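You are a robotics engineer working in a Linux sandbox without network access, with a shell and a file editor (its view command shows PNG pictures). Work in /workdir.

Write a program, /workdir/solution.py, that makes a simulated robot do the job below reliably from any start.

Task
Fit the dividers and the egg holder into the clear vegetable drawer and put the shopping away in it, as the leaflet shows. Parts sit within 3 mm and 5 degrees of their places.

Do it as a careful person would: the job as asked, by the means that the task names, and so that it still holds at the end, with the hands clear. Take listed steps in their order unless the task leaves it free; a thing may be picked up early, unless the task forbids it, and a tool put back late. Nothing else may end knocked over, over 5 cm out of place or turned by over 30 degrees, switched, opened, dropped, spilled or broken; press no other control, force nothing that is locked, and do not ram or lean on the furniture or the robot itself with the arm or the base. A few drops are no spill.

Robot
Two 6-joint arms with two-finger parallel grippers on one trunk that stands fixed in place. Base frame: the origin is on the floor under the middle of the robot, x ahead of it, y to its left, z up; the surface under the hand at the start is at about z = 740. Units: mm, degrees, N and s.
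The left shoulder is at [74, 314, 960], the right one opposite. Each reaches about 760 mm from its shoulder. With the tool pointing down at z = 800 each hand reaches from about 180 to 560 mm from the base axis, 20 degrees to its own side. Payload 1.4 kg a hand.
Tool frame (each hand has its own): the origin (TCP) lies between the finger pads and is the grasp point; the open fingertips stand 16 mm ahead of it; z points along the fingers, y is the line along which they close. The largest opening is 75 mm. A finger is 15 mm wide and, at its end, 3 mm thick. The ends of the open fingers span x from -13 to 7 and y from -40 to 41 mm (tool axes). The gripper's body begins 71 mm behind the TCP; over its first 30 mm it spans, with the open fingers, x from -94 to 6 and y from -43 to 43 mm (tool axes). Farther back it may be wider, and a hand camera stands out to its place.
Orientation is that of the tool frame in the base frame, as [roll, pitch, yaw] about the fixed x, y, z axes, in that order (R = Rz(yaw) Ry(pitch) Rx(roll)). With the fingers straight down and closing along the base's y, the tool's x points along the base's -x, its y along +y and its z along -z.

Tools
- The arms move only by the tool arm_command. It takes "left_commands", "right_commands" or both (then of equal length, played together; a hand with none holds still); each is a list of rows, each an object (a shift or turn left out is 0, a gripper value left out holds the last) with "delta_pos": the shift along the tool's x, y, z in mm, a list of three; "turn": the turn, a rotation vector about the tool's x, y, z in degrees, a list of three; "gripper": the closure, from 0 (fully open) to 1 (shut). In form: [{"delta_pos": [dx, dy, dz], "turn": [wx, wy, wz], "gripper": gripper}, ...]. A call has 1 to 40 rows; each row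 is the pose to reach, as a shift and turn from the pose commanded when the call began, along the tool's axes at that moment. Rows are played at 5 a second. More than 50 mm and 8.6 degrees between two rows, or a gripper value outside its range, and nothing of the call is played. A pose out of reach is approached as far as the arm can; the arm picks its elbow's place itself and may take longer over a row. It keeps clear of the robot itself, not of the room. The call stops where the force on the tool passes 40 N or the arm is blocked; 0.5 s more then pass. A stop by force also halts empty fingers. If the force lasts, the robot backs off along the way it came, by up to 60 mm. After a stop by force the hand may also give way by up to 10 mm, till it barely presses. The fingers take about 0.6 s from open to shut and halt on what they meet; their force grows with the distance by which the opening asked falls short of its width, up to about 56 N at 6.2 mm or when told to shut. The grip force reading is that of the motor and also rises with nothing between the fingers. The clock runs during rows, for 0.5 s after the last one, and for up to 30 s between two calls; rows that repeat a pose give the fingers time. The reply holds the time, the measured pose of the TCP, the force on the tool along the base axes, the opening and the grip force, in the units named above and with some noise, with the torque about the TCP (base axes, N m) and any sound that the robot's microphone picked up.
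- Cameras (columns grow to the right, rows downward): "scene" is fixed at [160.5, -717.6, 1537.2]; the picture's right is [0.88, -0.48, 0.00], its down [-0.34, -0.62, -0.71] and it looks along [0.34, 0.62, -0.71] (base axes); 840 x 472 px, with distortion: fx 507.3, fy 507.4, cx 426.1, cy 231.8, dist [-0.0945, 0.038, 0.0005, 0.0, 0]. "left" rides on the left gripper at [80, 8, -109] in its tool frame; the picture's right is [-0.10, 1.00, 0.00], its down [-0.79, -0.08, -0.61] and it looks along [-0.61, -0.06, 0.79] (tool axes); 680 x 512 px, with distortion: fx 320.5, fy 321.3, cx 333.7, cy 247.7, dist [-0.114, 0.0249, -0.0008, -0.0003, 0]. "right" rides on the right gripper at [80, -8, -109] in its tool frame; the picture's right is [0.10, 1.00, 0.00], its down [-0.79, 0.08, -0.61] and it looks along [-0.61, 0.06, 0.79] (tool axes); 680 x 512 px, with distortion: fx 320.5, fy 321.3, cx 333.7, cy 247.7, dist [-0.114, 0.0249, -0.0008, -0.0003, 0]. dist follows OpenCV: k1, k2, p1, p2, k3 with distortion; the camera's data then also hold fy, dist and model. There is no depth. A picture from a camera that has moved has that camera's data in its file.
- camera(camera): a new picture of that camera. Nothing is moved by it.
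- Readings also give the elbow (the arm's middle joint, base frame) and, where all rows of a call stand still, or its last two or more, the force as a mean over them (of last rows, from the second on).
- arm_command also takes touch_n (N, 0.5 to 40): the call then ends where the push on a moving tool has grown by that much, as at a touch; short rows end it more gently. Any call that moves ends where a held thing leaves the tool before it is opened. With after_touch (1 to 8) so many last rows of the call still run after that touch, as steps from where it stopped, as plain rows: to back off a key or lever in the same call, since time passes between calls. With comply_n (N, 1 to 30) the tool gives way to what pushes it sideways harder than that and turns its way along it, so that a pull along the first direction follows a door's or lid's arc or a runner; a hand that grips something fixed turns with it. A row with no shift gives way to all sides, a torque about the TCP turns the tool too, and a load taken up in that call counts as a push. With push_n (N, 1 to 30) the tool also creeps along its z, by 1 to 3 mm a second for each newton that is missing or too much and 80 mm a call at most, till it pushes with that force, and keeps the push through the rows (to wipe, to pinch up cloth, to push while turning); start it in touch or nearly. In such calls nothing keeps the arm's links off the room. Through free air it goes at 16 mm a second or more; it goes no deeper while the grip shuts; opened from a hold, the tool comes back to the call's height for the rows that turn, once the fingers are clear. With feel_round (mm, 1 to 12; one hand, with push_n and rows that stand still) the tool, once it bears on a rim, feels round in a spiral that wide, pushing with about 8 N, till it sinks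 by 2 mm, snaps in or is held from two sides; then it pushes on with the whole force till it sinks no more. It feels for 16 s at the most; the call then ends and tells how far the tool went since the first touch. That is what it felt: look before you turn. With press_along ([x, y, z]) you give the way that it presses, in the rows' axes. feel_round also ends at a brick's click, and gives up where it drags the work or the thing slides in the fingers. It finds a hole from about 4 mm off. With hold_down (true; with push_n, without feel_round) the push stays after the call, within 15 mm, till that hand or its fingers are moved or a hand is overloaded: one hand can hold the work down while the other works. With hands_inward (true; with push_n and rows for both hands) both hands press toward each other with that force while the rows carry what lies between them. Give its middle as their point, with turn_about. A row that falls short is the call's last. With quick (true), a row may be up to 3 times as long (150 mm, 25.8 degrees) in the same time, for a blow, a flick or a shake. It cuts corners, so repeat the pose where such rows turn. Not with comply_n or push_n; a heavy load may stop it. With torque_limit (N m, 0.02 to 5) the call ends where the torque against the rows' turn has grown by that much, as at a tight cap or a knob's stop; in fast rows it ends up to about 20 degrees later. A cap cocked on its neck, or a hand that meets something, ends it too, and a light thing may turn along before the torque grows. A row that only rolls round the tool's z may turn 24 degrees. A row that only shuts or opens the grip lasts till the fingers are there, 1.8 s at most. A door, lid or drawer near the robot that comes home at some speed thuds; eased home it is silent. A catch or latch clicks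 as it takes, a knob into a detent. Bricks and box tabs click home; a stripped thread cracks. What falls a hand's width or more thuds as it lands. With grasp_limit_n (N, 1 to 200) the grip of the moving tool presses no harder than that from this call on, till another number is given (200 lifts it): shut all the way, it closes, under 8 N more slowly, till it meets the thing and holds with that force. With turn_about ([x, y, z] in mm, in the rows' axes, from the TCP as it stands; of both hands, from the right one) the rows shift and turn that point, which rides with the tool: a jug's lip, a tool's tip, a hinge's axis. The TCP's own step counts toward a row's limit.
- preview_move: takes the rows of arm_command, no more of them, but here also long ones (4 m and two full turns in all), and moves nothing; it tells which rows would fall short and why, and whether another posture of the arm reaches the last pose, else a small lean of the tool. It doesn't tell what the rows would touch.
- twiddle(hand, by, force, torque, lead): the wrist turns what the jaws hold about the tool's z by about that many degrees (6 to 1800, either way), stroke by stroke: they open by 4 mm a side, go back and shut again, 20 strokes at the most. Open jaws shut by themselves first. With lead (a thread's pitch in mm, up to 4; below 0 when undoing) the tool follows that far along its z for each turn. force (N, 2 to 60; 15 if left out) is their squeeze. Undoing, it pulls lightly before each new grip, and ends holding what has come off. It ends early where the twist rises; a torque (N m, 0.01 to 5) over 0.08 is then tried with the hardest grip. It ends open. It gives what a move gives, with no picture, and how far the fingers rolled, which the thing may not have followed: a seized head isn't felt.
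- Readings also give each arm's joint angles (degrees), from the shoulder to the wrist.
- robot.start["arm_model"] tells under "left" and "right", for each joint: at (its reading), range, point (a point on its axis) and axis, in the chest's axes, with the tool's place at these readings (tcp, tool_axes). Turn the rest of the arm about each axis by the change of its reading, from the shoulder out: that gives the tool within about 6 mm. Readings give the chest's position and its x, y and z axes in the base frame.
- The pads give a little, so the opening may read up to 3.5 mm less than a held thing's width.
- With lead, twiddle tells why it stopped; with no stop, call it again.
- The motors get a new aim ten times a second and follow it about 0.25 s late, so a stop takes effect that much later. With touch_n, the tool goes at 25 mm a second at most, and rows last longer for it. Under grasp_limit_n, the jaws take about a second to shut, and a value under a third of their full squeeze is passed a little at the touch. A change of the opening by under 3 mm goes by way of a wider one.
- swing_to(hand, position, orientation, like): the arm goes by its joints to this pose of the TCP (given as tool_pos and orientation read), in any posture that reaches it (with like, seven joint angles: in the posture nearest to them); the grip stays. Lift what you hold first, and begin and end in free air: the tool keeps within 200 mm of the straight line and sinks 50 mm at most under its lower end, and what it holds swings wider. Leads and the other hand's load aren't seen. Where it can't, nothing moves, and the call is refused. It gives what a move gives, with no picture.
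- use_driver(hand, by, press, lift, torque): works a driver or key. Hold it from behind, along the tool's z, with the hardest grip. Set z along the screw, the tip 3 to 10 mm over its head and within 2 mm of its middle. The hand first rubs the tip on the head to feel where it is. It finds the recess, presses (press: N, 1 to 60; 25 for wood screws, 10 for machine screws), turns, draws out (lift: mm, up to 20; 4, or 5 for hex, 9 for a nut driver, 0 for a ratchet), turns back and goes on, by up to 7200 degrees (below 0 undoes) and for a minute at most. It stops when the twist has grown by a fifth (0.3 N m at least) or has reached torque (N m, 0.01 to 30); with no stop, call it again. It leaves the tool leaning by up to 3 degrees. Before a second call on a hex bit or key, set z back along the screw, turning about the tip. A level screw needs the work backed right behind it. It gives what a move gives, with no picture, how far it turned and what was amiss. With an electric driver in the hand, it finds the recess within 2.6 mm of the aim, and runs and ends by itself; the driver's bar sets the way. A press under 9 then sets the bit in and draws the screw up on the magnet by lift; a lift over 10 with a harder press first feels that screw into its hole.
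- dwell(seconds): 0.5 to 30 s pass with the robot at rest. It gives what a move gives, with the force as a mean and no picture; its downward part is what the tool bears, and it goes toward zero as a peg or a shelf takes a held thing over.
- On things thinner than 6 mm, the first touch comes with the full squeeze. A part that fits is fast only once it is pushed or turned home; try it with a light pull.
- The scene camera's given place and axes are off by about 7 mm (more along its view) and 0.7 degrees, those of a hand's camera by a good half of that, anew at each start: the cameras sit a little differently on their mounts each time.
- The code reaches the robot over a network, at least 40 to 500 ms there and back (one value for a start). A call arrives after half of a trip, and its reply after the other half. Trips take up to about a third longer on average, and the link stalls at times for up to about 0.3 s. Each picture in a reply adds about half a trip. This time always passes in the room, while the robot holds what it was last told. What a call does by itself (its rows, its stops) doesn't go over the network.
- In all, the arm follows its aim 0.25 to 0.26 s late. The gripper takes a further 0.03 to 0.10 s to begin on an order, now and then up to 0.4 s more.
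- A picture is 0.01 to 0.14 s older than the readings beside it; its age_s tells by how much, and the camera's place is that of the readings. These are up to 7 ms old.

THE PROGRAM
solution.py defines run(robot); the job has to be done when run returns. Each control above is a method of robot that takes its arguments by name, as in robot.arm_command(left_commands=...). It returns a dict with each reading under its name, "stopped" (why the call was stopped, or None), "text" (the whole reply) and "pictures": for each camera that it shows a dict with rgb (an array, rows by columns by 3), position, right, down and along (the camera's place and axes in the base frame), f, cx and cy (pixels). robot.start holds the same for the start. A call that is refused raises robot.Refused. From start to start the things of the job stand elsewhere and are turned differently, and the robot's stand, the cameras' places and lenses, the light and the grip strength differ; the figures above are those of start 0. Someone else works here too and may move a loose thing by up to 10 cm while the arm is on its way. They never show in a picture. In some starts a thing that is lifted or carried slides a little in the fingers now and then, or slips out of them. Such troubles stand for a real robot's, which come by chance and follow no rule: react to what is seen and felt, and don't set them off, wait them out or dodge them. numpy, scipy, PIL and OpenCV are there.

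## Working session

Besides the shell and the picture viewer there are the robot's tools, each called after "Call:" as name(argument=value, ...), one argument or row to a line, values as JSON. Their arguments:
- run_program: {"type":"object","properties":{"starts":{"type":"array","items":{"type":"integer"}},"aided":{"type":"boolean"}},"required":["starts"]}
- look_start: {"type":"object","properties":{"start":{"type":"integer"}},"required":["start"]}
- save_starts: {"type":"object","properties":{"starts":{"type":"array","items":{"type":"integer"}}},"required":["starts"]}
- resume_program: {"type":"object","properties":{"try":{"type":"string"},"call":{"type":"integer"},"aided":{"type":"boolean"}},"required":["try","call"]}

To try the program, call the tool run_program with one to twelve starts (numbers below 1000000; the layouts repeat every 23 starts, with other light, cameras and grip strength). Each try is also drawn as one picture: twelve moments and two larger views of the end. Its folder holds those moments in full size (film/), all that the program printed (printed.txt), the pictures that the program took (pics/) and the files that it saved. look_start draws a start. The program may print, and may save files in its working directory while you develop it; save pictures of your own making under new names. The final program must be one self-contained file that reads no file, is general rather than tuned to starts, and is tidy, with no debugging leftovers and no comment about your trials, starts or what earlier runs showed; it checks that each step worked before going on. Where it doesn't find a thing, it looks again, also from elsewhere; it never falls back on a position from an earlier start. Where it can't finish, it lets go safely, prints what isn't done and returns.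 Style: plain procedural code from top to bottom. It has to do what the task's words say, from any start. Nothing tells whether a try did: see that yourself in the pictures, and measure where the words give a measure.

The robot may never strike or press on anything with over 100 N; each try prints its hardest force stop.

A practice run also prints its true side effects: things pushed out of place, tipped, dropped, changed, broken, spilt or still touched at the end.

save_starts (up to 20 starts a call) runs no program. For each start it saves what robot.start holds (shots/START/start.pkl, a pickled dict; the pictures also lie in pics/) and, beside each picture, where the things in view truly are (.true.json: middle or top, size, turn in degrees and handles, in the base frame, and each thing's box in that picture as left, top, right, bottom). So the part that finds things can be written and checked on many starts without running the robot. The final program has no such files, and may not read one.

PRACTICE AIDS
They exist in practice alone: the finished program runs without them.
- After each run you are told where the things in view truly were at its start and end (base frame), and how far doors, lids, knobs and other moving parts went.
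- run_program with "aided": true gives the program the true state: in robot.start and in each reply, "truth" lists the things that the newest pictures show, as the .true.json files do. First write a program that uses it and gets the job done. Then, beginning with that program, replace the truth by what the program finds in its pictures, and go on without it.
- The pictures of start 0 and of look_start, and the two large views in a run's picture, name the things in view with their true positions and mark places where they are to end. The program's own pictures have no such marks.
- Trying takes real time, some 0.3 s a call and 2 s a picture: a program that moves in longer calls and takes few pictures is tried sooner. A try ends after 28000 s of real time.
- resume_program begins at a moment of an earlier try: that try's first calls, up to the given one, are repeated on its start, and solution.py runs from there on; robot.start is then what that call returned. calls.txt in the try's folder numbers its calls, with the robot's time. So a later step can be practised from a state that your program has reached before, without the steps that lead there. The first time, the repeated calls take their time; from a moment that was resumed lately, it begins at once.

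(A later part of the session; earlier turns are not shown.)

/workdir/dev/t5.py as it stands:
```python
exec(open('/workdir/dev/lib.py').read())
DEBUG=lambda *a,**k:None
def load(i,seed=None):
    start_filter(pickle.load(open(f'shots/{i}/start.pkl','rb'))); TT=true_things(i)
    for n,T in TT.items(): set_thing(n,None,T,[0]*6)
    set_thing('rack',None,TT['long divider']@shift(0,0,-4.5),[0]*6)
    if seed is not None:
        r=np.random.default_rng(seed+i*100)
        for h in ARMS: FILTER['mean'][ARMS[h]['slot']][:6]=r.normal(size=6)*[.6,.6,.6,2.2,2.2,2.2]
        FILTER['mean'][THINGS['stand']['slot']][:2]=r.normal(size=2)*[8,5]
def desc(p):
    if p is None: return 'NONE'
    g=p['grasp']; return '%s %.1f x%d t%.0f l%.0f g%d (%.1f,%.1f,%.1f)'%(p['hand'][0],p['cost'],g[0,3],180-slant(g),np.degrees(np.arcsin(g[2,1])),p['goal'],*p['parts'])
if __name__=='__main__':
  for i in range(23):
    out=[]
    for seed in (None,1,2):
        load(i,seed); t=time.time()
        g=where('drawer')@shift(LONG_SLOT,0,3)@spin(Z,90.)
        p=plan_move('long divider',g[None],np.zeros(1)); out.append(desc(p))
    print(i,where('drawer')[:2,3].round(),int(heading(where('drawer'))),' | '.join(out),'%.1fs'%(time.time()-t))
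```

```bash
cd /workdir
awk '/^long divider to/{f=1} f' runs/014_start3/debug.txt | cut -c1-200 | head -130
```

```text
long divider to drawer right cost 0.4 [0.3 0.  0. ] grasp [-1.73  0.   59.  ] tilt 30 call 21
  v17 r: drar=0.57/2.5/170 lonr=0.81/0.3/61
   at grasp, miss [-0.33  0.68  0.71 -0.18  0.15  0.08] opening 28.3
   gripped 3.6 miss [0.52 0.53 1.17 0.07 0.07 0.01]
  v18 r: drar=0.61/2.0/194 !lonr=0.33/1.4/51 !rad1=0.30/0.4/53 !egg5=0.38/0.4/13
  v19 l: drar=0.62/1.6/129 lonr=0.80/0.9/138
   slid [ 0.85 -0.09 -1.44  0.83 -0.17 -0.48] doubt [0.37 0.36 0.57 0.29 0.17 0.2 ]
  v20 l: drar=0.62/0.9/128 lonr=0.77/3.4/142
   stage 88 off [ 2.12  3.52 -1.58  2.13  0.77  0.03] doubt [0.4  0.44 0.54 0.25 0.16 0.17]
  v21 l: drar=0.62/0.5/129 lonr=0.81/0.4/146
   stage 88 off [-0.16  0.69 -0.66 -0.15 -0.49  0.53] doubt [0.4  0.46 0.52 0.24 0.15 0.16]
  v22 l: drar=0.63/0.4/129 lonr=0.85/2.0/131
   stage 72 off [ 1.12  1.37  0.41  1.13 -0.9   0.7 ] doubt [0.42 0.48 0.54 0.23 0.16 0.16]
  v23 l: drar=0.63/0.2/131 lonr=0.87/0.4/133
   stage 72 off [-0.66 -2.11  1.82 -0.65  0.24  0.34] doubt [0.41 0.46 0.52 0.22 0.15 0.15]
  v24 l: drar=0.60/0.5/127 lonr=0.86/0.8/132
   stage 72 off [ 0.35 -0.37  3.54  0.36  0.11  1.47] doubt [0.41 0.46 0.51 0.22 0.15 0.15]
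  v25 l: drar=0.63/0.5/130 lonr=0.85/1.0/138
   stage 72 off [ 0.15 -0.85  4.51  0.15 -1.92  4.08] doubt [0.41 0.46 0.51 0.22 0.15 0.15]
  v26 l: drar=0.57/0.4/178 lonr=0.86/1.1/122
   stage 45 off [-0.71 -0.24 -0.3  -0.71 -0.4   0.09] doubt [0.47 0.49 0.56 0.21 0.17 0.16]
   at release, miss [-0.98  0.46  0.02  0.19 -0.05 -0.24]
  v27 l: drar=0.60/0.2/181 lonr=0.89/0.4/106
   ends [ 0.31 -0.45 -0.12 -0.01 -0.    0.09] in drawer [42.45  0.31  2.88] True
short divider to drawer right cost 0.3 [0.2 0.  0. ] grasp [-1.81  0.   57.15] tilt 25 call 60
  v28 r: drar=0.66/2.7/189 shor=0.79/1.3/48
   at grasp, miss [-1.32  0.02 -0.08  0.18 -0.49  0.24] opening 27.9
   gripped 3.1 miss [ 0.67 -0.08  0.11  0.1   0.15  0.21]
  v29 r: drar=0.68/1.0/133 shor=0.63/0.9/42
  v30 l: drar=0.61/1.6/156 shor=0.65/1.9/38
   slid [ 0.85 -0.09 -1.01  0.29 -2.11 -0.08] doubt [0.64 0.35 0.61 0.29 0.79 0.34]
  v31 l: drar=0.63/0.7/157 shor=0.65/1.6/35
   stage 88 off [-2.32  2.    0.82 -2.32  1.61  1.35] doubt [0.76 0.66 0.66 0.3  0.7  0.33]
  v32 l: drar=0.62/0.6/156 shor=0.71/1.5/37
   stage 88 off [-0.4  -0.75 -1.79 -0.4  -0.75 -1.05] doubt [0.78 0.69 0.66 0.29 0.68 0.31]
  v33 l: drar=0.64/0.5/158 shor=0.65/0.8/37
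   stage 72 off [-1.31  0.94  0.35 -1.31  1.    1.14] doubt [0.82 0.75 0.71 0.28 0.68 0.3 ]
  v34 l: drar=0.63/0.4/160 shor=0.57/0.4/35
   stage 72 off [0.59 2.33 2.28 0.59 2.45 2.26] doubt [0.85 0.76 0.74 0.28 0.7  0.3 ]
  v35 l: drar=0.63/0.5/161 shor=0.64/0.6/35
   stage 72 off [ 0.28 -0.68 -1.78  0.29 -0.67 -1.46] doubt [0.85 0.76 0.77 0.28 0.71 0.29]
  v36 l: drar=0.58/0.4/144 shor=0.73/1.2/25
   stage 45 off [-0.1  -1.98  0.27 -0.09 -1.77  0.64] doubt [0.98 0.8  0.81 0.28 0.8  0.29]
  v37 l: drar=0.58/0.6/143 shor=0.76/1.2/22
   stage 45 off [-0.77 -0.54 -1.58 -0.77 -0.62 -2.24] doubt [1.02 0.8  0.85 0.28 0.86 0.29]
   at release, miss [ 1.79 -0.02 -1.33  0.19  0.27 -0.36]
  v38 l: drar=0.59/1.0/137 shor=0.82/0.8/11
   ends [-0.37 -0.86  0.25  0.2  -0.02  0.08] in drawer [ 80.4  -51.71   3.25] True
cross divider 1 to drawer right cost 0.1 [0.1 0.  0. ] grasp [-1.97  0.   57.65] tilt 10 call 102
  v39 r: drar=0.71/0.8/155 cro1=0.94/0.4/57 !egg6=0.36/0.3/13
   at grasp, miss [ 1.54  0.92  2.19 -0.41  0.05 -0.06] opening 28.1
   gripped 3.1 miss [ 1.73  0.44  3.29 -0.33 -0.04 -0.16]
  v40 r: drar=0.64/0.7/243 cro1=0.74/0.7/56
  v41 l: drar=0.61/1.2/150 cro1=0.72/2.2/79
   slid [ 1.13  0.   -3.46  0.37 -0.09 -0.3 ] doubt [0.36 0.31 0.41 0.19 0.28 0.21]
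  v42 l: drar=0.63/0.8/151 cro1=0.75/1.5/76
   stage 88 off [-0.42  0.88 -0.17 -0.41 -0.32 -0.21] doubt [0.4  0.53 0.39 0.2  0.28 0.22]
  v43 l: drar=0.63/0.8/173 cro1=0.76/1.6/78
   stage 72 off [-0.48  0.02 -1.96 -0.48 -0.29 -2.69] doubt [0.41 0.58 0.42 0.19 0.29 0.22]
  v44 l: drar=0.62/0.8/165 cro1=0.75/1.7/69
   stage 45 off [ 0.34 -0.13  0.05  0.34 -0.56  1.18] doubt [0.44 0.62 0.45 0.19 0.32 0.22]
   at release, miss [-1.09 -0.36 -0.47 -0.23  0.12  0.22]
  v45 l: drar=0.62/0.4/163 cro1=0.78/0.6/63 !shor=0.37/0.8/14
   ends [-0.39 -0.53  0.09  0.04 -0.05 -0.2 ] in drawer [-38.65 -63.07   3.09] True
cross divider 2 to drawer right cost 0.2 [0.1 0.  0. ] grasp [-1.88  0.   57.32] tilt 20 call 132
  v46 r: drar=0.73/2.3/146 cro2=0.94/0.8/54
   at grasp, miss [-0.89 -1.4   0.62 -0.08 -0.03 -0.33] opening 27.9
   gripped 3.1 miss [-0.36 -0.46  1.25  0.06  0.22 -0.24]
  v47 r: drar=0.75/1.7/138 cro2=0.75/1.1/61 !egg5=0.38/0.3/32
  v48 l: drar=0.73/1.2/193 cro2=0.67/1.6/62
   slid [ 2.67 -0.22 -1.76  0.26 -0.01 -0.05] doubt [0.54 0.31 0.48 0.19 0.33 0.18]
  v49 l: drar=0.74/0.6/194 cro2=0.70/1.2/62
   stage 88 off [-0.88 -0.09 -2.23 -0.88 -0.92 -2.56] doubt [0.59 0.46 0.47 0.19 0.32 0.18]
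  v50 l: drar=0.74/0.4/190 cro2=0.72/0.9/60
   stage 72 off [ 1.37 -0.41  0.92  1.38 -0.76 -0.5 ] doubt [0.64 0.53 0.53 0.19 0.34 0.18]
  v51 l: drar=0.74/0.3/186 cro2=0.74/0.6/63
   stage 72 off [-1.13  0.39 -1.31 -1.13  0.82 -1.18] doubt [0.65 0.53 0.53 0.19 0.33 0.18]
  v52 l: drar=0.73/0.2/179 cro2=0.74/0.9/50
   stage 45 off [-0.06 -1.01 -0.45 -0.06 -1.71 -0.56] doubt [0.73 0.58 0.61 0.19 0.38 0.19]
  v53 l: drar=0.73/0.3/177 cro2=0.75/0.9/47
   stage 45 off [-0.79  0.36  0.27 -0.79 -0.14  0.22] doubt [0.74 0.57 0.62 0.19 0.39 0.19]
   at release, miss [ 1.11  0.78 -1.12  0.06 -0.06 -0.43]
  v54 l: drar=0.74/0.4/178 cro2=0.86/0.8/33
   ends [-0.87  0.01 -0.37  0.16  0.04  0.25] in drawer [-39.35  62.55   2.63] True
egg holder to drawer left cost 0.5 [0.5 0.  0. ] grasp [-2.34  0.   45.81] tilt 5 call 168
  v55 l: eggr=0.88/1.1/297 !egg4=0.27/0.7/40 !egg6=0.29/0.3/32
   at grasp, miss [ 1.37  1.37  0.82 -0.21  0.24  0.39] opening 26.9
   gripped 3.1 miss [ 1.69  0.67  1.5  -0.01  0.12  0.42]
  v56 l: drar=0.54/1.1/173 eggr=0.64/0.8/252
   slid [ 0.08  0.09 -1.25 -0.22 -0.12  0.11] doubt [0.34 0.3  0.33 0.23 0.24 0.18]
  v57 l: drar=0.58/1.2/151 eggr=0.61/0.5/255 !egg5=0.35/0.2/34
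   stage 22 off [ 2.16 -2.03  2.45  2.17 -1.09  1.49] doubt [0.35 0.26 0.3  0.18 0.23 0.14]
  v58 l: drar=0.62/1.4/176 eggr=0.65/1.2/241 !egg5=0.37/0.6/36
   stage 22 off [-0.9   1.36 -0.02 -0.9   1.1  -0.37] doubt [0.35 0.24 0.3  0.15 0.22 0.13]
  v59 l: drar=0.61/2.0/165 eggr=0.63/0.9/255 !egg5=0.38/0.4/36
   stage 22 off [1.16 0.87 1.9  1.16 1.05 1.97] doubt [0.35 0.23 0.29 0.14 0.22 0.12]
   at release, miss [-0.47  0.37 -1.48 -0.6  -0.15 -0.04]
  v60 l: drar=0.54/0.6/177 eggr=0.63/1.8/277 !egg3=0.34/0.3/10
   ends [0.01 1.19 1.54 0.04 0.04 0.07] in drawer [-38.49 126.94   4.54] True
egg 1 to egg holder left cost 2.2 [1.7 0.3 0. ] grasp [ 2.73 -0.48 33.79] tilt 5 call 196
  v61 l: drar=0.74/2.3/78 !rad1=0.30/1.5/27 egg1=0.71/0.2/42
   at grasp, miss [-0.49  0.98 -0.04  0.05 -0.12  0.4 ] opening 67.2
   gripped 41.4 miss [-0.11  0.3   2.23 -0.24  0.35  0.54]
  v62 l: drar=0.70/0.3/193 !rad1=0.03/0.5/10 egg1=0.60/0.9/30
   slid [ 0.23  0.06 -1.29 -0.06  1.54 -0.  ] doubt [0.69 0.54 1.1  0.77 2.03 0.56]
  v63 l: drar=0.75/0.5/172 egg1=0.53/1.3/20
   stage 22 off [-6.42  2.7  -8.74 -6.42  2.66 -8.33] doubt [1.34 0.64 1.74 1.19 4.32 0.89]
  v64 l: drar=0.77/1.2/170 egg1=0.51/0.4/22
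   stage 22 off [-0.8   1.38  0.18 -0.8   1.43 -0.16] doubt [0.99 0.55 1.43 1.01 3.26 0.89]
   at release, miss [ 1.23 -0.22  0.14  0.02  0.23 -0.22]
  v65 l: drar=0.75/1.5/166 egg1=0.86/1.2/25
   ends [ 0.87  0.74 -0.42  3.12  1.04 -0.03] in drawer [-39.54 154.51  14.85] True
egg 2 to egg holder left cost 2.5 [1.7 0.6 0. ] grasp [ 0.74  4.2  33.18] tilt 15 call 217
  v66 l: drar=0.78/1.8/88 egg2=0.69/0.6/44 !egg4=0.23/0.4/47
   at grasp, miss [ 1.38 -1.97  0.75  0.12  0.35  0.02] opening 64.3
   gripped 41.4 miss [ 1.85 -2.05  4.05 -0.08  0.27 -0.51]
  v67 l: drar=0.66/1.2/156 egg2=0.57/2.4/34
   slid [-4.13 -0.01  2.28  0.1  -2.63 -0.02] doubt [0.49 0.7  0.84 2.18 0.76 0.56]
  v68 l: drar=0.58/1.1/120 !cro2=0.33/0.2/23 !egg2=0.40/0.8/33
  v69 l: drar=0.52/0.8/160 egg2=0.61/0.9/33
   slid [-2.37  0.01  6.    0.31 -1.09 -0.03] doubt [0.56 1.01 1.54 4.77 1.25 0.9 ]
  v70 l: drar=0.52/0.8/159 egg2=0.56/0.7/33
   slid [-1.25  0.04  0.96  0.29  1.38 -0.06] doubt [0.5  0.92 1.41 3.95 1.13 0.92]
  v71 l: drar=0.56/1.0/130 !cro1=0.22/0.1/22 !cro2=0.29/0.2/21 egg2=0.46/0.6/35
   stage 22 off [-1.77  0.52  0.03 -1.76  0.27  0.21] doubt [0.44 0.74 1.16 3.21 1.   0.92]
   at release, miss [-0.48 -2.08  0.61  0.22  0.13 -0.19]
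  v72 l: drar=0.66/1.0/108 !eggr=0.22/1.8/230 !egg1=0.18/0.5/34 egg2=0.85/1.9/33
   ends [-0.94  2.44 -0.23 -0.15  3.32 -0.02] in drawer [-40.11 102.23  14.79] True
egg 3 to egg holder left cost 5.3 [2. 1. 0.] grasp [-2.13  0.58 33.95] tilt 6 call 243
  v73 l: egg3=0.73/0.1/42 !egg4=0.16/1.1/13 !egg5=0.14/1.2/16 !egg6=0.37/1.1/28
```

```bash
cd /workdir && ls dev dev/src runs && wc -l dev/src/*
```

```text
dev:
ba.pkl
ba.py
ba2.py
ba_finger.py
base0.py
build.py
cam.py
close0.pkl
debug.py
fake.py
fit0.py
kin.py
lay_0.pkl
lay_1.pkl
lay_10.pkl
lay_13.pkl
lay_17.pkl
lay_2.pkl
lay_20.pkl
lay_3.pkl
lay_6.pkl
lay_7.pkl
lay_8.pkl
lib.py
meas0.py
mont.py
plot.py
poses0.pkl
poses3.pkl
poses7.pkl
prep.py
prep_006_0.pkl
prep_006_3.pkl
prep_006_7.pkl
prep_007_0.pkl
prep_011_1.pkl
prep_011_10.pkl
prep_011_13.pkl
prep_011_17.pkl
prep_011_2.pkl
prep_011_20.pkl
prep_011_6.pkl
prep_011_8.pkl
rectgrip.py
reg.py
reg2.py
reg3.py
reg4.py
regdata.pkl
show.py
src
survey.py
t1.py
t2.py
t3.py
t4.py
t5.py
t6.py
t7.py
truth.py

dev/src:
10_geometry.py
20_shapes.py
30_filter.py
40_vision.py
50_plan.py
55_places.py
60_motion.py
70_survey.py
80_job.py

runs:
002_start1
004_start0
005_start0
006_start0
006_start3
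006_start7
007_start0
008_start3
009_start3
010_start3
011_start1
011_start10
011_start13
011_start17
011_start2
011_start20
011_start6
011_start8
012_start0
012_start1
013_start3
014_start3
  170 dev/src/10_geometry.py
  284 dev/src/20_shapes.py
  168 dev/src/30_filter.py
  360 dev/src/40_vision.py
  235 dev/src/50_plan.py
  112 dev/src/55_places.py
  122 dev/src/60_motion.py
   95 dev/src/70_survey.py
  264 dev/src/80_job.py
 1810 total
```

```bash
cd /workdir && cat dev/src/10_geometry.py dev/src/20_shapes.py
```

```text
"""Fits the dividers and the egg holder into the vegetable drawer and puts the shopping away.

One Kalman filter holds the pose of every thing and the errors of the arms' readings; it is fed
with the outlines that the cameras see. Grasps are searched for against a model of the room, and
every step is checked with a picture. Units: mm, degrees, N. Poses are 4 x 4 matrices.
"""
import cv2
import numpy as np
from scipy.spatial.transform import Rotation

# ---------------------------------------------------------------- poses

X, Y, Z = np.eye(3)


def shift(x=0.0, y=0.0, z=0.0):
    """Translation; arrays give a stack of poses."""
    x, y, z = np.broadcast_arrays(x, y, z)
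    pose = np.tile(np.eye(4), x.shape + (1, 1))
    pose[..., :3, 3] = np.stack([x, y, z], -1)
    return pose


def spin(axis, degrees):
    """Rotation about an axis; an array of angles gives a stack of poses."""
    angle = np.radians(degrees)[..., None, None]
    k = cross_matrix(axis)
    pose = np.tile(np.eye(4), angle.shape[:-2] + (1, 1))
    pose[..., :3, :3] += np.sin(angle) * k + (1 - np.cos(angle)) * (k @ k)
    return pose


def cross_matrix(v):
    return np.array([[0, -v[2], v[1]], [v[2], 0, -v[0]], [-v[1], v[0], 0]])


def inverse(pose):
    return np.linalg.inv(pose)


def carry(pose, points):
    """Points (n x 3) moved by a pose, or by each pose of a stack."""
    return points @ np.swapaxes(pose[..., :3, :3], -1, -2) + pose[..., None, :3, 3]


def moved(pose, offset):
    """The pose shifted along the axes of the frame that it is given in."""
    offset = np.asarray(offset, float)
    return shift(offset[..., 0], offset[..., 1], offset[..., 2]) @ pose


def from_six(six):
    """Pose from a shift and a rotation vector."""
    pose = shift(*six[:3])
    pose[:3, :3] = Rotation.from_rotvec(six[3:], degrees=True).as_matrix()
    return pose


def to_six(pose):
    turn = Rotation.from_matrix(pose[..., :3, :3]).as_rotvec(degrees=True)
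    return np.concatenate([pose[..., :3, 3], turn], -1)


def adjoint(pose):
    """Maps a small shift and turn along the pose's own axes to a twist about the base origin."""
    axes = pose[:3, :3]
    turn = np.radians(axes)
    return np.block([[axes, cross_matrix(pose[:3, 3]) @ turn], [np.zeros((3, 3)), turn]])


def norm(v):
    return np.linalg.norm(v, axis=-1)


def unit(v):
    return v / (norm(v)[..., None] + 1e-12)


def heading(pose):
    return np.degrees(np.arctan2(pose[..., 1, 0], pose[..., 0, 0]))


def slant(pose):
    """Angle between the pose's z axis and the vertical."""
    return np.degrees(np.arccos(np.clip(pose[..., 2, 2], -1, 1)))


def grid(*axes):
    """Every combination of the values, as one flat array for each axis."""
    return [a.ravel().astype(float) for a in np.meshgrid(*axes, indexing='ij')]


def span(low, high, step):
    return np.linspace(low, high, int(np.ceil(abs(high - low) / step)) + 1)


# ---------------------------------------------------------------- the arms

SIDE = {'left': 1, 'right': -1}
OTHER = {'left': 'right', 'right': 'left'}
JOINT_LOW = np.array([-148, -88, 2, -88, 2, -118.0])
JOINT_HIGH = np.array([173, 118, 175, 88, 178, 118.0])
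SHOULDER = {hand: np.array([60.0, 300 * side, 960]) for hand, side in SIDE.items()}
UPPER_ARM, FOREARM = 264.0, np.hypot(245, 60)
ELBOW_BEND = np.degrees(np.arctan2(60, 245))
DOWN = spin(Y, 180.0)
FLANGE = shift(-44, 0, -166.3) @ DOWN
FULL_OPEN = 75.0


def pointing(azimuth, tilt, roll=0.0):
    """Tool pointing down, rolled about itself, then tilted toward the azimuth."""
    return spin(Z, azimuth) @ spin(-Y, tilt) @ spin(Z, roll) @ DOWN


def arm_links(hand, q):
    """The frames of the six joints and of the tool, and each joint's axis in its own frame."""
    side = SIDE[hand]
    axes = [-side * Z, Y, Y, Y, side * X, side * Z]
    offsets = [SHOULDER[hand], (20, 0, 0), (0, 0, UPPER_ARM), (245, 0, 60), (0, 0, -74), (0, 0, 0)]
    angles = q - np.array([0, 0, 90, 90, 90, 0])
    links = [np.eye(4)]
    for k in range(6):
        links.append(links[-1] @ shift(*offsets[k]) @ spin(axes[k], angles[..., k]))
    return links[1:] + [links[-1] @ FLANGE], axes


def forward(hand, q):
    return arm_links(hand, q)[0][-1]


def backward(hand, tool):
    """Joint angles, elbow up, for a tool pose or a stack of them; NaN where the arm is too short."""
    side = SIDE[hand]
    wrist = tool @ inverse(FLANGE)
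    arm = wrist[..., :3, 3] - SHOULDER[hand]
    swing = np.degrees(np.arctan2(arm[..., 1], arm[..., 0]))
    turn = spin(Z, -swing) @ wrist
    pitch = np.arctan2(turn[..., 0, 2], turn[..., 2, 2])
    sideways = -np.arcsin(np.clip(turn[..., 1, 2], -1, 1))
    roll = np.arctan2(turn[..., 1, 0], turn[..., 1, 1])
    out = np.hypot(arm[..., 0], arm[..., 1]) - 20 + 74 * np.sin(pitch)
    up = arm[..., 2] + 74 * np.cos(pitch)
    cosine = (out ** 2 + up ** 2 - UPPER_ARM ** 2 - FOREARM ** 2) / (2 * UPPER_ARM * FOREARM)
    bend = np.arccos(np.where(abs(cosine) < 1, cosine, np.nan))
    lift = np.arctan2(out, up) - np.arctan2(FOREARM * np.sin(bend), UPPER_ARM + FOREARM * np.cos(bend))
    lift, elbow, pitch = np.degrees(lift), np.degrees(bend) + ELBOW_BEND, np.degrees(pitch)
    return np.stack([-side * swing, lift, elbow, pitch - lift - elbow + 180,
                     90 + side * np.degrees(sideways), side * np.degrees(roll)], -1)


def joint_room(q):
    """Degrees left to the nearest joint limit or to the stretched elbow; negative out of reach."""
    room = np.minimum(q - JOINT_LOW, JOINT_HIGH - q).min(-1)
    return np.nan_to_num(np.minimum(room, (q[..., 2] - ELBOW_BEND - 6) / 2), nan=-99)


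def gravity_torque(hand, q, load):
    """Rough torque (N m) that the arm's own weight and a load (kg) put on each joint."""
    links, axes = arm_links(hand, q)
    at = [link[..., :3, 3] for link in links]
    masses = [(1, 1.2, (at[1] + at[2]) / 2), (2, 1.0, (at[2] + at[3]) / 2), (3, 0.45, (at[3] + at[4]) / 2),
              (4, 0.4, at[4]), (5, 0.6, at[4] - 70 * links[5][..., :3, 2]), (5, load, at[6])]
    torque = []
    for k in range(6):
        lever = sum(mass * (centre - at[k]) for link, mass, centre in masses if link >= k)
        torque.append((np.cross(lever, -9.81e-3 * Z) * (links[k][..., :3, :3] @ axes[k])).sum(-1))
    return np.stack(torque, -1)


# ---------------------------------------------------------------- what the things look like
# A thing's frame lies in the middle of its underside, x along its length and z up.
# The drawer's x points away from its handle.

TABLE_Z = 740.0

# Ranges of log brightness, red against blue, and green, each relative to the table's wood.
COLOURS = {
    'clear': [(-0.3, 1.0), (-0.75, -0.3), (-0.08, 0.08)],
    'green': [(-0.4, 1.2), (-0.8, -0.25), (0.13, 0.45)],
    'white': [(0.3, 1.6), (-0.75, -0.4), (-0.08, 0.06)],
    'paper': [(0.4, 1.7), (-0.7, -0.3), (-0.05, 0.08)],
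    'shell': [(-0.3, 0.9), (-0.12, 0.3), (-0.05, 0.07)],
    'lit shell': [(0.3, 0.9), (-0.12, 0.25), (-0.05, 0.07)],
    'orange': [(-0.6, 0.9), (0.55, 2.8), (0.0, 0.9)],
    'cream': [(0.0, 1.6), (-0.55, -0.12), (-0.02, 0.2)],
    'pale': [(0.55, 1.6), (-0.55, -0.2), (0.0, 0.1)],
    'leaf': [(0.2, 1.4), (-0.35, 0.1), (0.11, 0.3)],
    'pulp': [(-0.2, 0.85), (-0.45, -0.15), (-0.04, 0.06)],
    'blue': [(-0.5, 0.8), (-2.0, -0.9), (-0.15, 0.12)],
    'bottle': [(-0.4, 1.5), (-2.0, -0.35), (-0.15, 0.12)],
    'label': [(-0.4, 0.9), (-0.45, 0.2), (-0.7, -0.12)],
    'wrapper': [(-0.4, 1.6), (-0.55, 0.2), (-0.7, 0.2)],
    'dark': [(-2.0, -0.15), (-0.8, -0.1), (-0.12, 0.06)],
}
COLOUR = {name: k for k, name in enumerate(COLOURS)}
COLOUR_RANGE = np.array(list(COLOURS.values()), np.float32)
COLOUR_SOFT = np.array([0.2, 0.08, 0.035], np.float32)


def edge_rows(points, first, second, colour, one_sided=False, radius=0.0):
    """Edge samples: the point, the normals of the two faces that meet there, the colour, whether
    the edge counts only while its first face is turned to the camera, and how it is rounded."""
    points, first, second = (a.reshape(-1, 3) for a in np.broadcast_arrays(points, first, second))
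    return np.c_[points - radius * (first + second), first, second,
                 np.tile([COLOUR[colour], one_sided, radius], (len(points), 1))]


def box_edges(half, centre, colour, radii=(0, 0, 0), keep=lambda first, second: True, one_sided=False):
    """Edges of a box. radii: of its lower, upright and upper edges; keep chooses by the faces' normals."""
    half, faces, rows = np.array(half, float), [Y, -Y, X, -X, Z, -Z], []
    for k, first in enumerate(faces):
        for second in faces[k // 2 * 2 + 2:]:
            if keep(first, second):
                along = np.cross(first, second) * half
                count = int(np.ceil(norm(along) / 1.7))
                steps = (np.arange(count)[:, None] + 0.5) / count * 2 - 1
                points = centre + (first + second) * half + steps * along
                rows.append(edge_rows(points, first, second, colour, one_sided, radii[int(second[2]) + 1]))
    return np.vstack(rows)


def skin_edges(rings, colour):
    """Edges of a mesh given as a stack of rings that run anticlockwise about the stack's way."""
    beside = np.roll(rings, -1, 1)
    face = unit(np.cross(beside[1:] - rings[:-1], rings[1:] - beside[:-1]))
    return np.vstack([edge_rows((rings[1:] + rings[:-1]) / 2, np.roll(face, 1, 1), face, colour),
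                      edge_rows((rings + beside)[1:-1] / 2, face[:-1], face[1:], colour)])


def lathe(profile, count=28, squareness=2.0):
    """Rings about z from a profile of (radius, z), with long stretches divided."""
    profile = np.array(profile, float)
    parts = [np.linspace(a, b, int(abs(b[1] - a[1]) / 5) + 1, endpoint=False)
             for a, b in zip(profile, profile[1:])]
    radius, z = np.vstack(parts + [profile[-1]]).T
    angle = np.arange(count) * 2 * np.pi / count
    ring = np.c_[np.cos(angle), np.sin(angle)]
    ring /= (abs(ring) ** squareness).sum(1, keepdims=True) ** (1 / squareness)
    return np.dstack([radius[:, None, None] * ring, np.tile(z[:, None], count)])


def oval(radius, half_height, squareness, taper=0.0):
    """Profile of a superellipse that stands on z = 0 and narrows upward by taper."""
    angle = np.linspace(-np.pi / 2, np.pi / 2, 19)
    out, up = np.cos(angle), np.sin(angle)
    scale = (abs(out) ** squareness + abs(up) ** squareness) ** (-1 / squareness)
    return np.c_[radius * out * scale * (1 - taper * up * scale), half_height * (1 + up * scale)]


def tray_edges(half_length, half_width, top, sheet, holes, hole_radius, colour):
    """A sheet with round holes that stands on a leg along each long side."""
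    rows = [box_edges((half_length, half_width, sheet / 2), (0, 0, top - sheet / 2), colour,
                      keep=lambda first, second: second[2] > 0 or first[1] == 0),
            box_edges((half_length, half_width, top / 2), (0, 0, top / 2), colour,
                      keep=lambda first, second: second[2] <= 0 and first[1] != 0, one_sided=True)]
    ring = spin(Z, np.arange(0, 360, 12.0))[:, :3, 0]
    for x, y in holes:
        rows.append(edge_rows((x, y, top) + hole_radius * ring, Z, -ring, colour))
        rows.append(edge_rows((x, y, top - sheet) + hole_radius * ring, -Z, -ring, colour))
    return np.vstack(rows)


def solid(half, centre, corner=0.0, rounding=0.0):
    """A box with rounded corners (seen from above) and rounded top and bottom edges."""
    return [*centre, *half, corner, rounding]


def solid_distance(solids, points):
    """Signed distance from points, given relative to each solid's middle."""
    corner, rounding = solids[..., 6], solids[..., 7]
    beyond = abs(points) - solids[..., 3:6]

    def rounded(a, b, radius):
        a, b = a + radius, b + radius
        return np.hypot(np.maximum(a, 0), np.maximum(b, 0)) + np.minimum(np.maximum(a, b), 0) - radius

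    return rounded(rounded(beyond[..., 0], beyond[..., 1], corner), beyond[..., 2], rounding)


def kind_of(edges, solids, spots, period=0):
    """period: the turn about z after which it looks the same (0: it is round).
    spots: points on it with the colour that they show, the first one on its z axis."""
    edges = np.vstack(edges)
    return dict(edges=edges, solids=np.array(solids, float), period=period, size=norm(edges[:, :2]).max(),
                spots=np.array([(*point, COLOUR[colour]) for point, colour in spots], float))


def divider_kind(length, ribs=()):
    solids = [solid((length / 2, 2, 35), (0, 0, 35))] + [solid((5.6, 3, 30), (x, 5 * side, 30)) for x, side in ribs]
    spots = [((x * length, 0, 55), 'green') for x in (0, -0.4, -0.2, 0.2, 0.4)]
    return kind_of([box_edges((length / 2 - 0.4, 1.9, 34.8), (0, 0, 35), 'green')], solids, spots, 360 if ribs else 180)


def drawer_kind():
    handle = ((5.6, 79.4, 8.6), (-126, 0, 73.8))
    edges = [box_edges((119.7, 190, 42.2), (0, 0, 42.2), 'clear', (2.2, 5.4, 0)), box_edges(*handle, 'white', (0.5, 0.5, 0.5))]
    solids = [solid(*handle), solid((120, 190, 1.5), (0, 0, 1.5))]
    for side in (1, -1):
        solids += [solid((1.5, 190, 42.5), (118.5 * side, 0, 42.5)), solid((120, 1.5, 42.5), (0, 188.5 * side, 42.5)),
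                   solid((5.6, 3, 33.5), (LONG_SLOT, 184 * side, 33.5)),
                   solid((3, 5.6, 33.5), (-114, CROSS_SLOT * side, 33.5))]
    solids.append(solid((3, 5.6, 33.5), (114, SHORT_SLOT, 33.5)))
    spots = [((x, y, 20), 'clear') for x, y in zip(*grid([0, -100, 100], [0, -165, 165]))]
    return kind_of(edges, solids, spots, 360)


def holder_kind():
    tab = ((19.5, 1.7, 14), (0, 0, 35.3))
    edges = [tray_edges(71.2, 53, 21.5, 0.8, HOLDER_HOLES, 18, 'white'),
             box_edges(*tab, 'white', keep=lambda first, second: second[2] >= 0)]
    spots = [((x, y, 22), 'white') for x, y in zip(*grid([0, -64, -30, 30, 64], [0]))]
    spots += [((x, y, 22), 'white') for x, y in zip(*grid([-23, 23], [-45, 45]))]
    return kind_of(edges, [solid((71, 53, 11), (0, 0, 11)), solid(*tab)], spots, 180)


def carton_kind():
    spots = [((x, y, 22), 'pulp') for x, y in [(0, 0), *zip(*grid([-90, -33, 33, 90], [-54, 0, 54]))]]
    return kind_of([tray_edges(98.1, 62, 21.2, 1.3, CARTON_HOLES, 18.1, 'pulp')], [solid((98, 62, 11), (0, 0, 11))], spots, 180)


def leaflet_kind():
    """A board that leans back from its lower edge, which is the frame's y axis."""
    tipped = spin(Y, 30.0)
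    edges = box_edges((1, 210, 150), (1, 0, 155), 'paper')
    edges = edges[edges[:, 2] < 160]
    edges[:, :9] = (edges[:, :9].reshape(-1, 3) @ tipped[:3, :3].T).reshape(-1, 9)
    steps = [solid((12, 210, 13), tipped[:3, 2] * up + 8 * X) for up in span(13, 340, 28)]
    spots = [(tipped[:3, 2] * up + y * Y, 'paper') for y, up in zip(*grid([0, -203, 203], [6, 90]))]
    return kind_of([edges], [solid((95, 210, 2), (95, 0, 2))] + steps, spots, 360)


def round_kind(profile, colour, solids, spots):
    return kind_of([skin_edges(lathe(profile), colour)], solids, spots)


def lying(rings, height):
    """Rings about z laid along x at a height."""
    return rings[..., [2, 0, 1]] + height * Z


LONG_SLOT, SHORT_SLOT, CROSS_SLOT = 42.0, -51.0, 62.5
HOLDER_HOLES = list(zip(*grid([-47, 0, 47], [-27, 27])))
CARTON_HOLES = list(zip(*grid([-66, 0, 66], [-33, 33])))
BOTTLE = [(0, 0), (14, 0), (19.2, 3), (19.2, 47.6), (13, 63.5), (13, 69)]
CAP = [(13, 68), (13, 72.3), (0, 72.3)]
RADISH = [(0, -89.2), (12.3, -86.3), (18.3, -74.8), (23.7, -50), (25.8, -19), (26.2, 14), (25.1, 48), (22.5, 69),
          (17.9, 80.6), (7.6, 84.4), (6.6, 89.2), (0, 89.2)]
CAKE = [(0, -61.9), (11.9, -61.4), (19, -57.4), (24.2, -48), (25, -30), (25, 30), (24.2, 48), (19, 57.4), (11.9, 61.4), (0, 61.9)]
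RACK_FLOOR = 4.5
RACK_PLACES = {'long divider': (0, 0), 'short divider': (0, 42), 'cross divider 1': (135, 42), 'cross divider 2': (-135, 42)}

KINDS = {
    'drawer': drawer_kind(),
    'long divider': divider_kind(370, [(CROSS_SLOT, 1), (-CROSS_SLOT, 1), (SHORT_SLOT, -1)]),
    'short divider': divider_kind(69),
    'cross divider': divider_kind(153),
    'egg holder': holder_kind(),
    'carton': carton_kind(),
    'leaflet': leaflet_kind(),
    'egg': round_kind(oval(21.1, 26.4, 2.13, 0.165) + (0, 1.6), 'shell', [solid((21.5, 21.5, 27), (0, 0, 27), 21.5, 21.5)],
                      [((0, 0, 36), 'lit shell'), ((0, 0, 46), 'lit shell')]),
    'mandarin': round_kind(oval(25.7, 18.5, 3.3, 0.03) + (0, 2.1), 'orange', [solid((26.3, 26.3, 20), (0, 0, 20), 26.3, 14)],
                           [((x, y, 25), 'orange') for x, y in [(0, 0), *zip(*grid([-12, 12], [-12, 12]))]]),
    'bottle': kind_of([skin_edges(lathe(BOTTLE), 'bottle'), skin_edges(lathe(CAP), 'blue')],
                      [solid((19.5, 19.5, 26), (0, 0, 26), 19.5, 2), solid((14, 14, 10), (0, 0, 62), 14, 1)],
                      [((0, 0, 72), 'blue'), ((0, 0, 55), 'bottle'), ((0, 0, 30), 'bottle')]),
    'rice cake': kind_of([skin_edges(lying(lathe(CAKE, 28, 3.2) * (1, 0.68, 1), 18.6), 'cream')],
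                         [solid((62, 25, 18), (0, 0, 18), 18, 12)],
                         [((0, 0, 26), 'wrapper')] + [((x, y, 26), 'pale') for x, y in zip(*grid([-44, 44], [-8, 8]))]
                         + [((x, y, 34), 'label') for x, y in zip(*grid([-6, 6], [-12, 12]))], 180),
    'radish': kind_of([skin_edges(lying(lathe(RADISH), 24.8), 'cream')], [solid((90, 26, 25), (0, 0, 25), 25, 25)],
                      [((x, 0, 30), 'pale') for x in (0, -70, -35, 30)] + [((72, 0, 30), 'leaf')], 360),
}


def sort_of(name):
    """Things of one kind are told apart by a number after its name."""
    return name.rstrip(' 123456')


def rack_kind():
    """The rack is known by the dividers that stand in it; its frame lies under the long one."""
    edges, spots = [], []
    for name, (x, y) in RACK_PLACES.items():
        kind = KINDS[sort_of(name)]
        edges.append(kind['edges'][kind['edges'][:, 2] > 25] + np.r_[x, y, RACK_FLOOR, np.zeros(9)])
        spots += [(spot[:3] + (x, y, RACK_FLOOR), 'green') for spot in kind['spots']]
    return kind_of(edges, [solid((220, 35, 10), (0, 21, 10))], spots, 360)


KINDS['rack'] = rack_kind()

# A finger, by tool z: where its far edge is (tool x) and how thick it is.
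FINGER = np.array([(-66, -98, 23), (-54, -98, 23), (-50, -80, 22), (-42, -62, 19), (-30, -43, 14.5), (-20, -36.5, 10.3),
                   (-10, -30.2, 6.3), (0, -23.9, 4.45), (8, -18.2, 3.1), (16, -10.9, 1.5)], float)
FINGER_NEAR = 6.5
PAD = 1.3


def finger_corners(z):
    """The corners of a shut finger's cross-sections."""
    far, thick = (np.interp(z, FINGER[:, 0], FINGER[:, k]) for k in (1, 2))
    near, inner, outer = FINGER_NEAR + 0 * z, PAD + 0 * z, PAD + thick
    return np.array([(near, inner, z), (near, outer, z), (far, outer, z), (far, inner, z)]).transpose(2, 0, 1)


def fingers_kind():
    """The open fingers, whose outline tells where a hand's camera sits."""
    rings = finger_corners(span(-30, 16, 2)) + FULL_OPEN / 2 * Y
    one = np.vstack([skin_edges(rings, 'dark')[:4 * (len(rings) - 1)], edge_rows(rings[-1, :2].mean(0), X, Z, 'dark')])
    return kind_of([one, one * np.r_[np.tile([1, -1, 1], 3), 1, 1, 1]], np.zeros((0, 8)), [])


KINDS['fingers'] = fingers_kind()


def finger_points():
    """Points along a finger's edges and on its back, close enough that no wall fits between them."""
    edges = finger_corners(np.r_[span(16, -30, 3.3), span(-32, -54, 2), -60, -68])
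    points = [edges[:, 1], edges[:, 2], edges[::2, 0], edges[::2, 3]]
    for corners in finger_corners(np.r_[16, 10, 2, -8, -18, -28, -38, -46, -54, -68]):
        points.append(np.linspace(corners[1], corners[2], 7)[1:-1])
    return np.vstack(points)


def body_balls():
    """The gripper's rail, motor and camera, as balls (tool x, y, z and radius)."""
    parts = [(*grid(span(-86, -5, 17), span(-32, 32, 17), [-79]), 14), (*grid([-44], [0], [-105, -125, -145, -165]), 32),
             (*grid(span(-10, 70, 12), [0], [-123]), 9), (*grid([88], [-8, 8], [-121]), 18)]
    return np.vstack([np.stack(np.broadcast_arrays(*part), -1) for part in parts])


FINGER_POINTS, BODY_BALLS = finger_points(), body_balls()


def hand_balls(opening):
    """The whole hand at an opening, as balls in the tool frame."""
    finger = np.c_[FINGER_POINTS + opening / 2 * Y, np.zeros(len(FINGER_POINTS))]
    return np.vstack([finger, finger * (1, -1, 1, 1), BODY_BALLS])


def arm_balls(hand, q):
    """The arm's links as balls in the base frame; q may be a stack."""
    at = [link[..., :3, 3] for link in arm_links(hand, q)[0]]
    balls = []
    for start, end, radius, count in [(at[0] - 70 * Z, at[1], 50, 2), (at[1], at[2], 45, 7), (at[2], at[3], 48, 7),
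                                      (at[3], at[4], 42, 3)]:
        for share in np.linspace(0, 1, count):
            centre = start + share * (end - start)
            balls.append(np.concatenate([centre, np.full(centre.shape[:-1] + (1,), radius)], -1))
    return np.stack(balls, -2)
```

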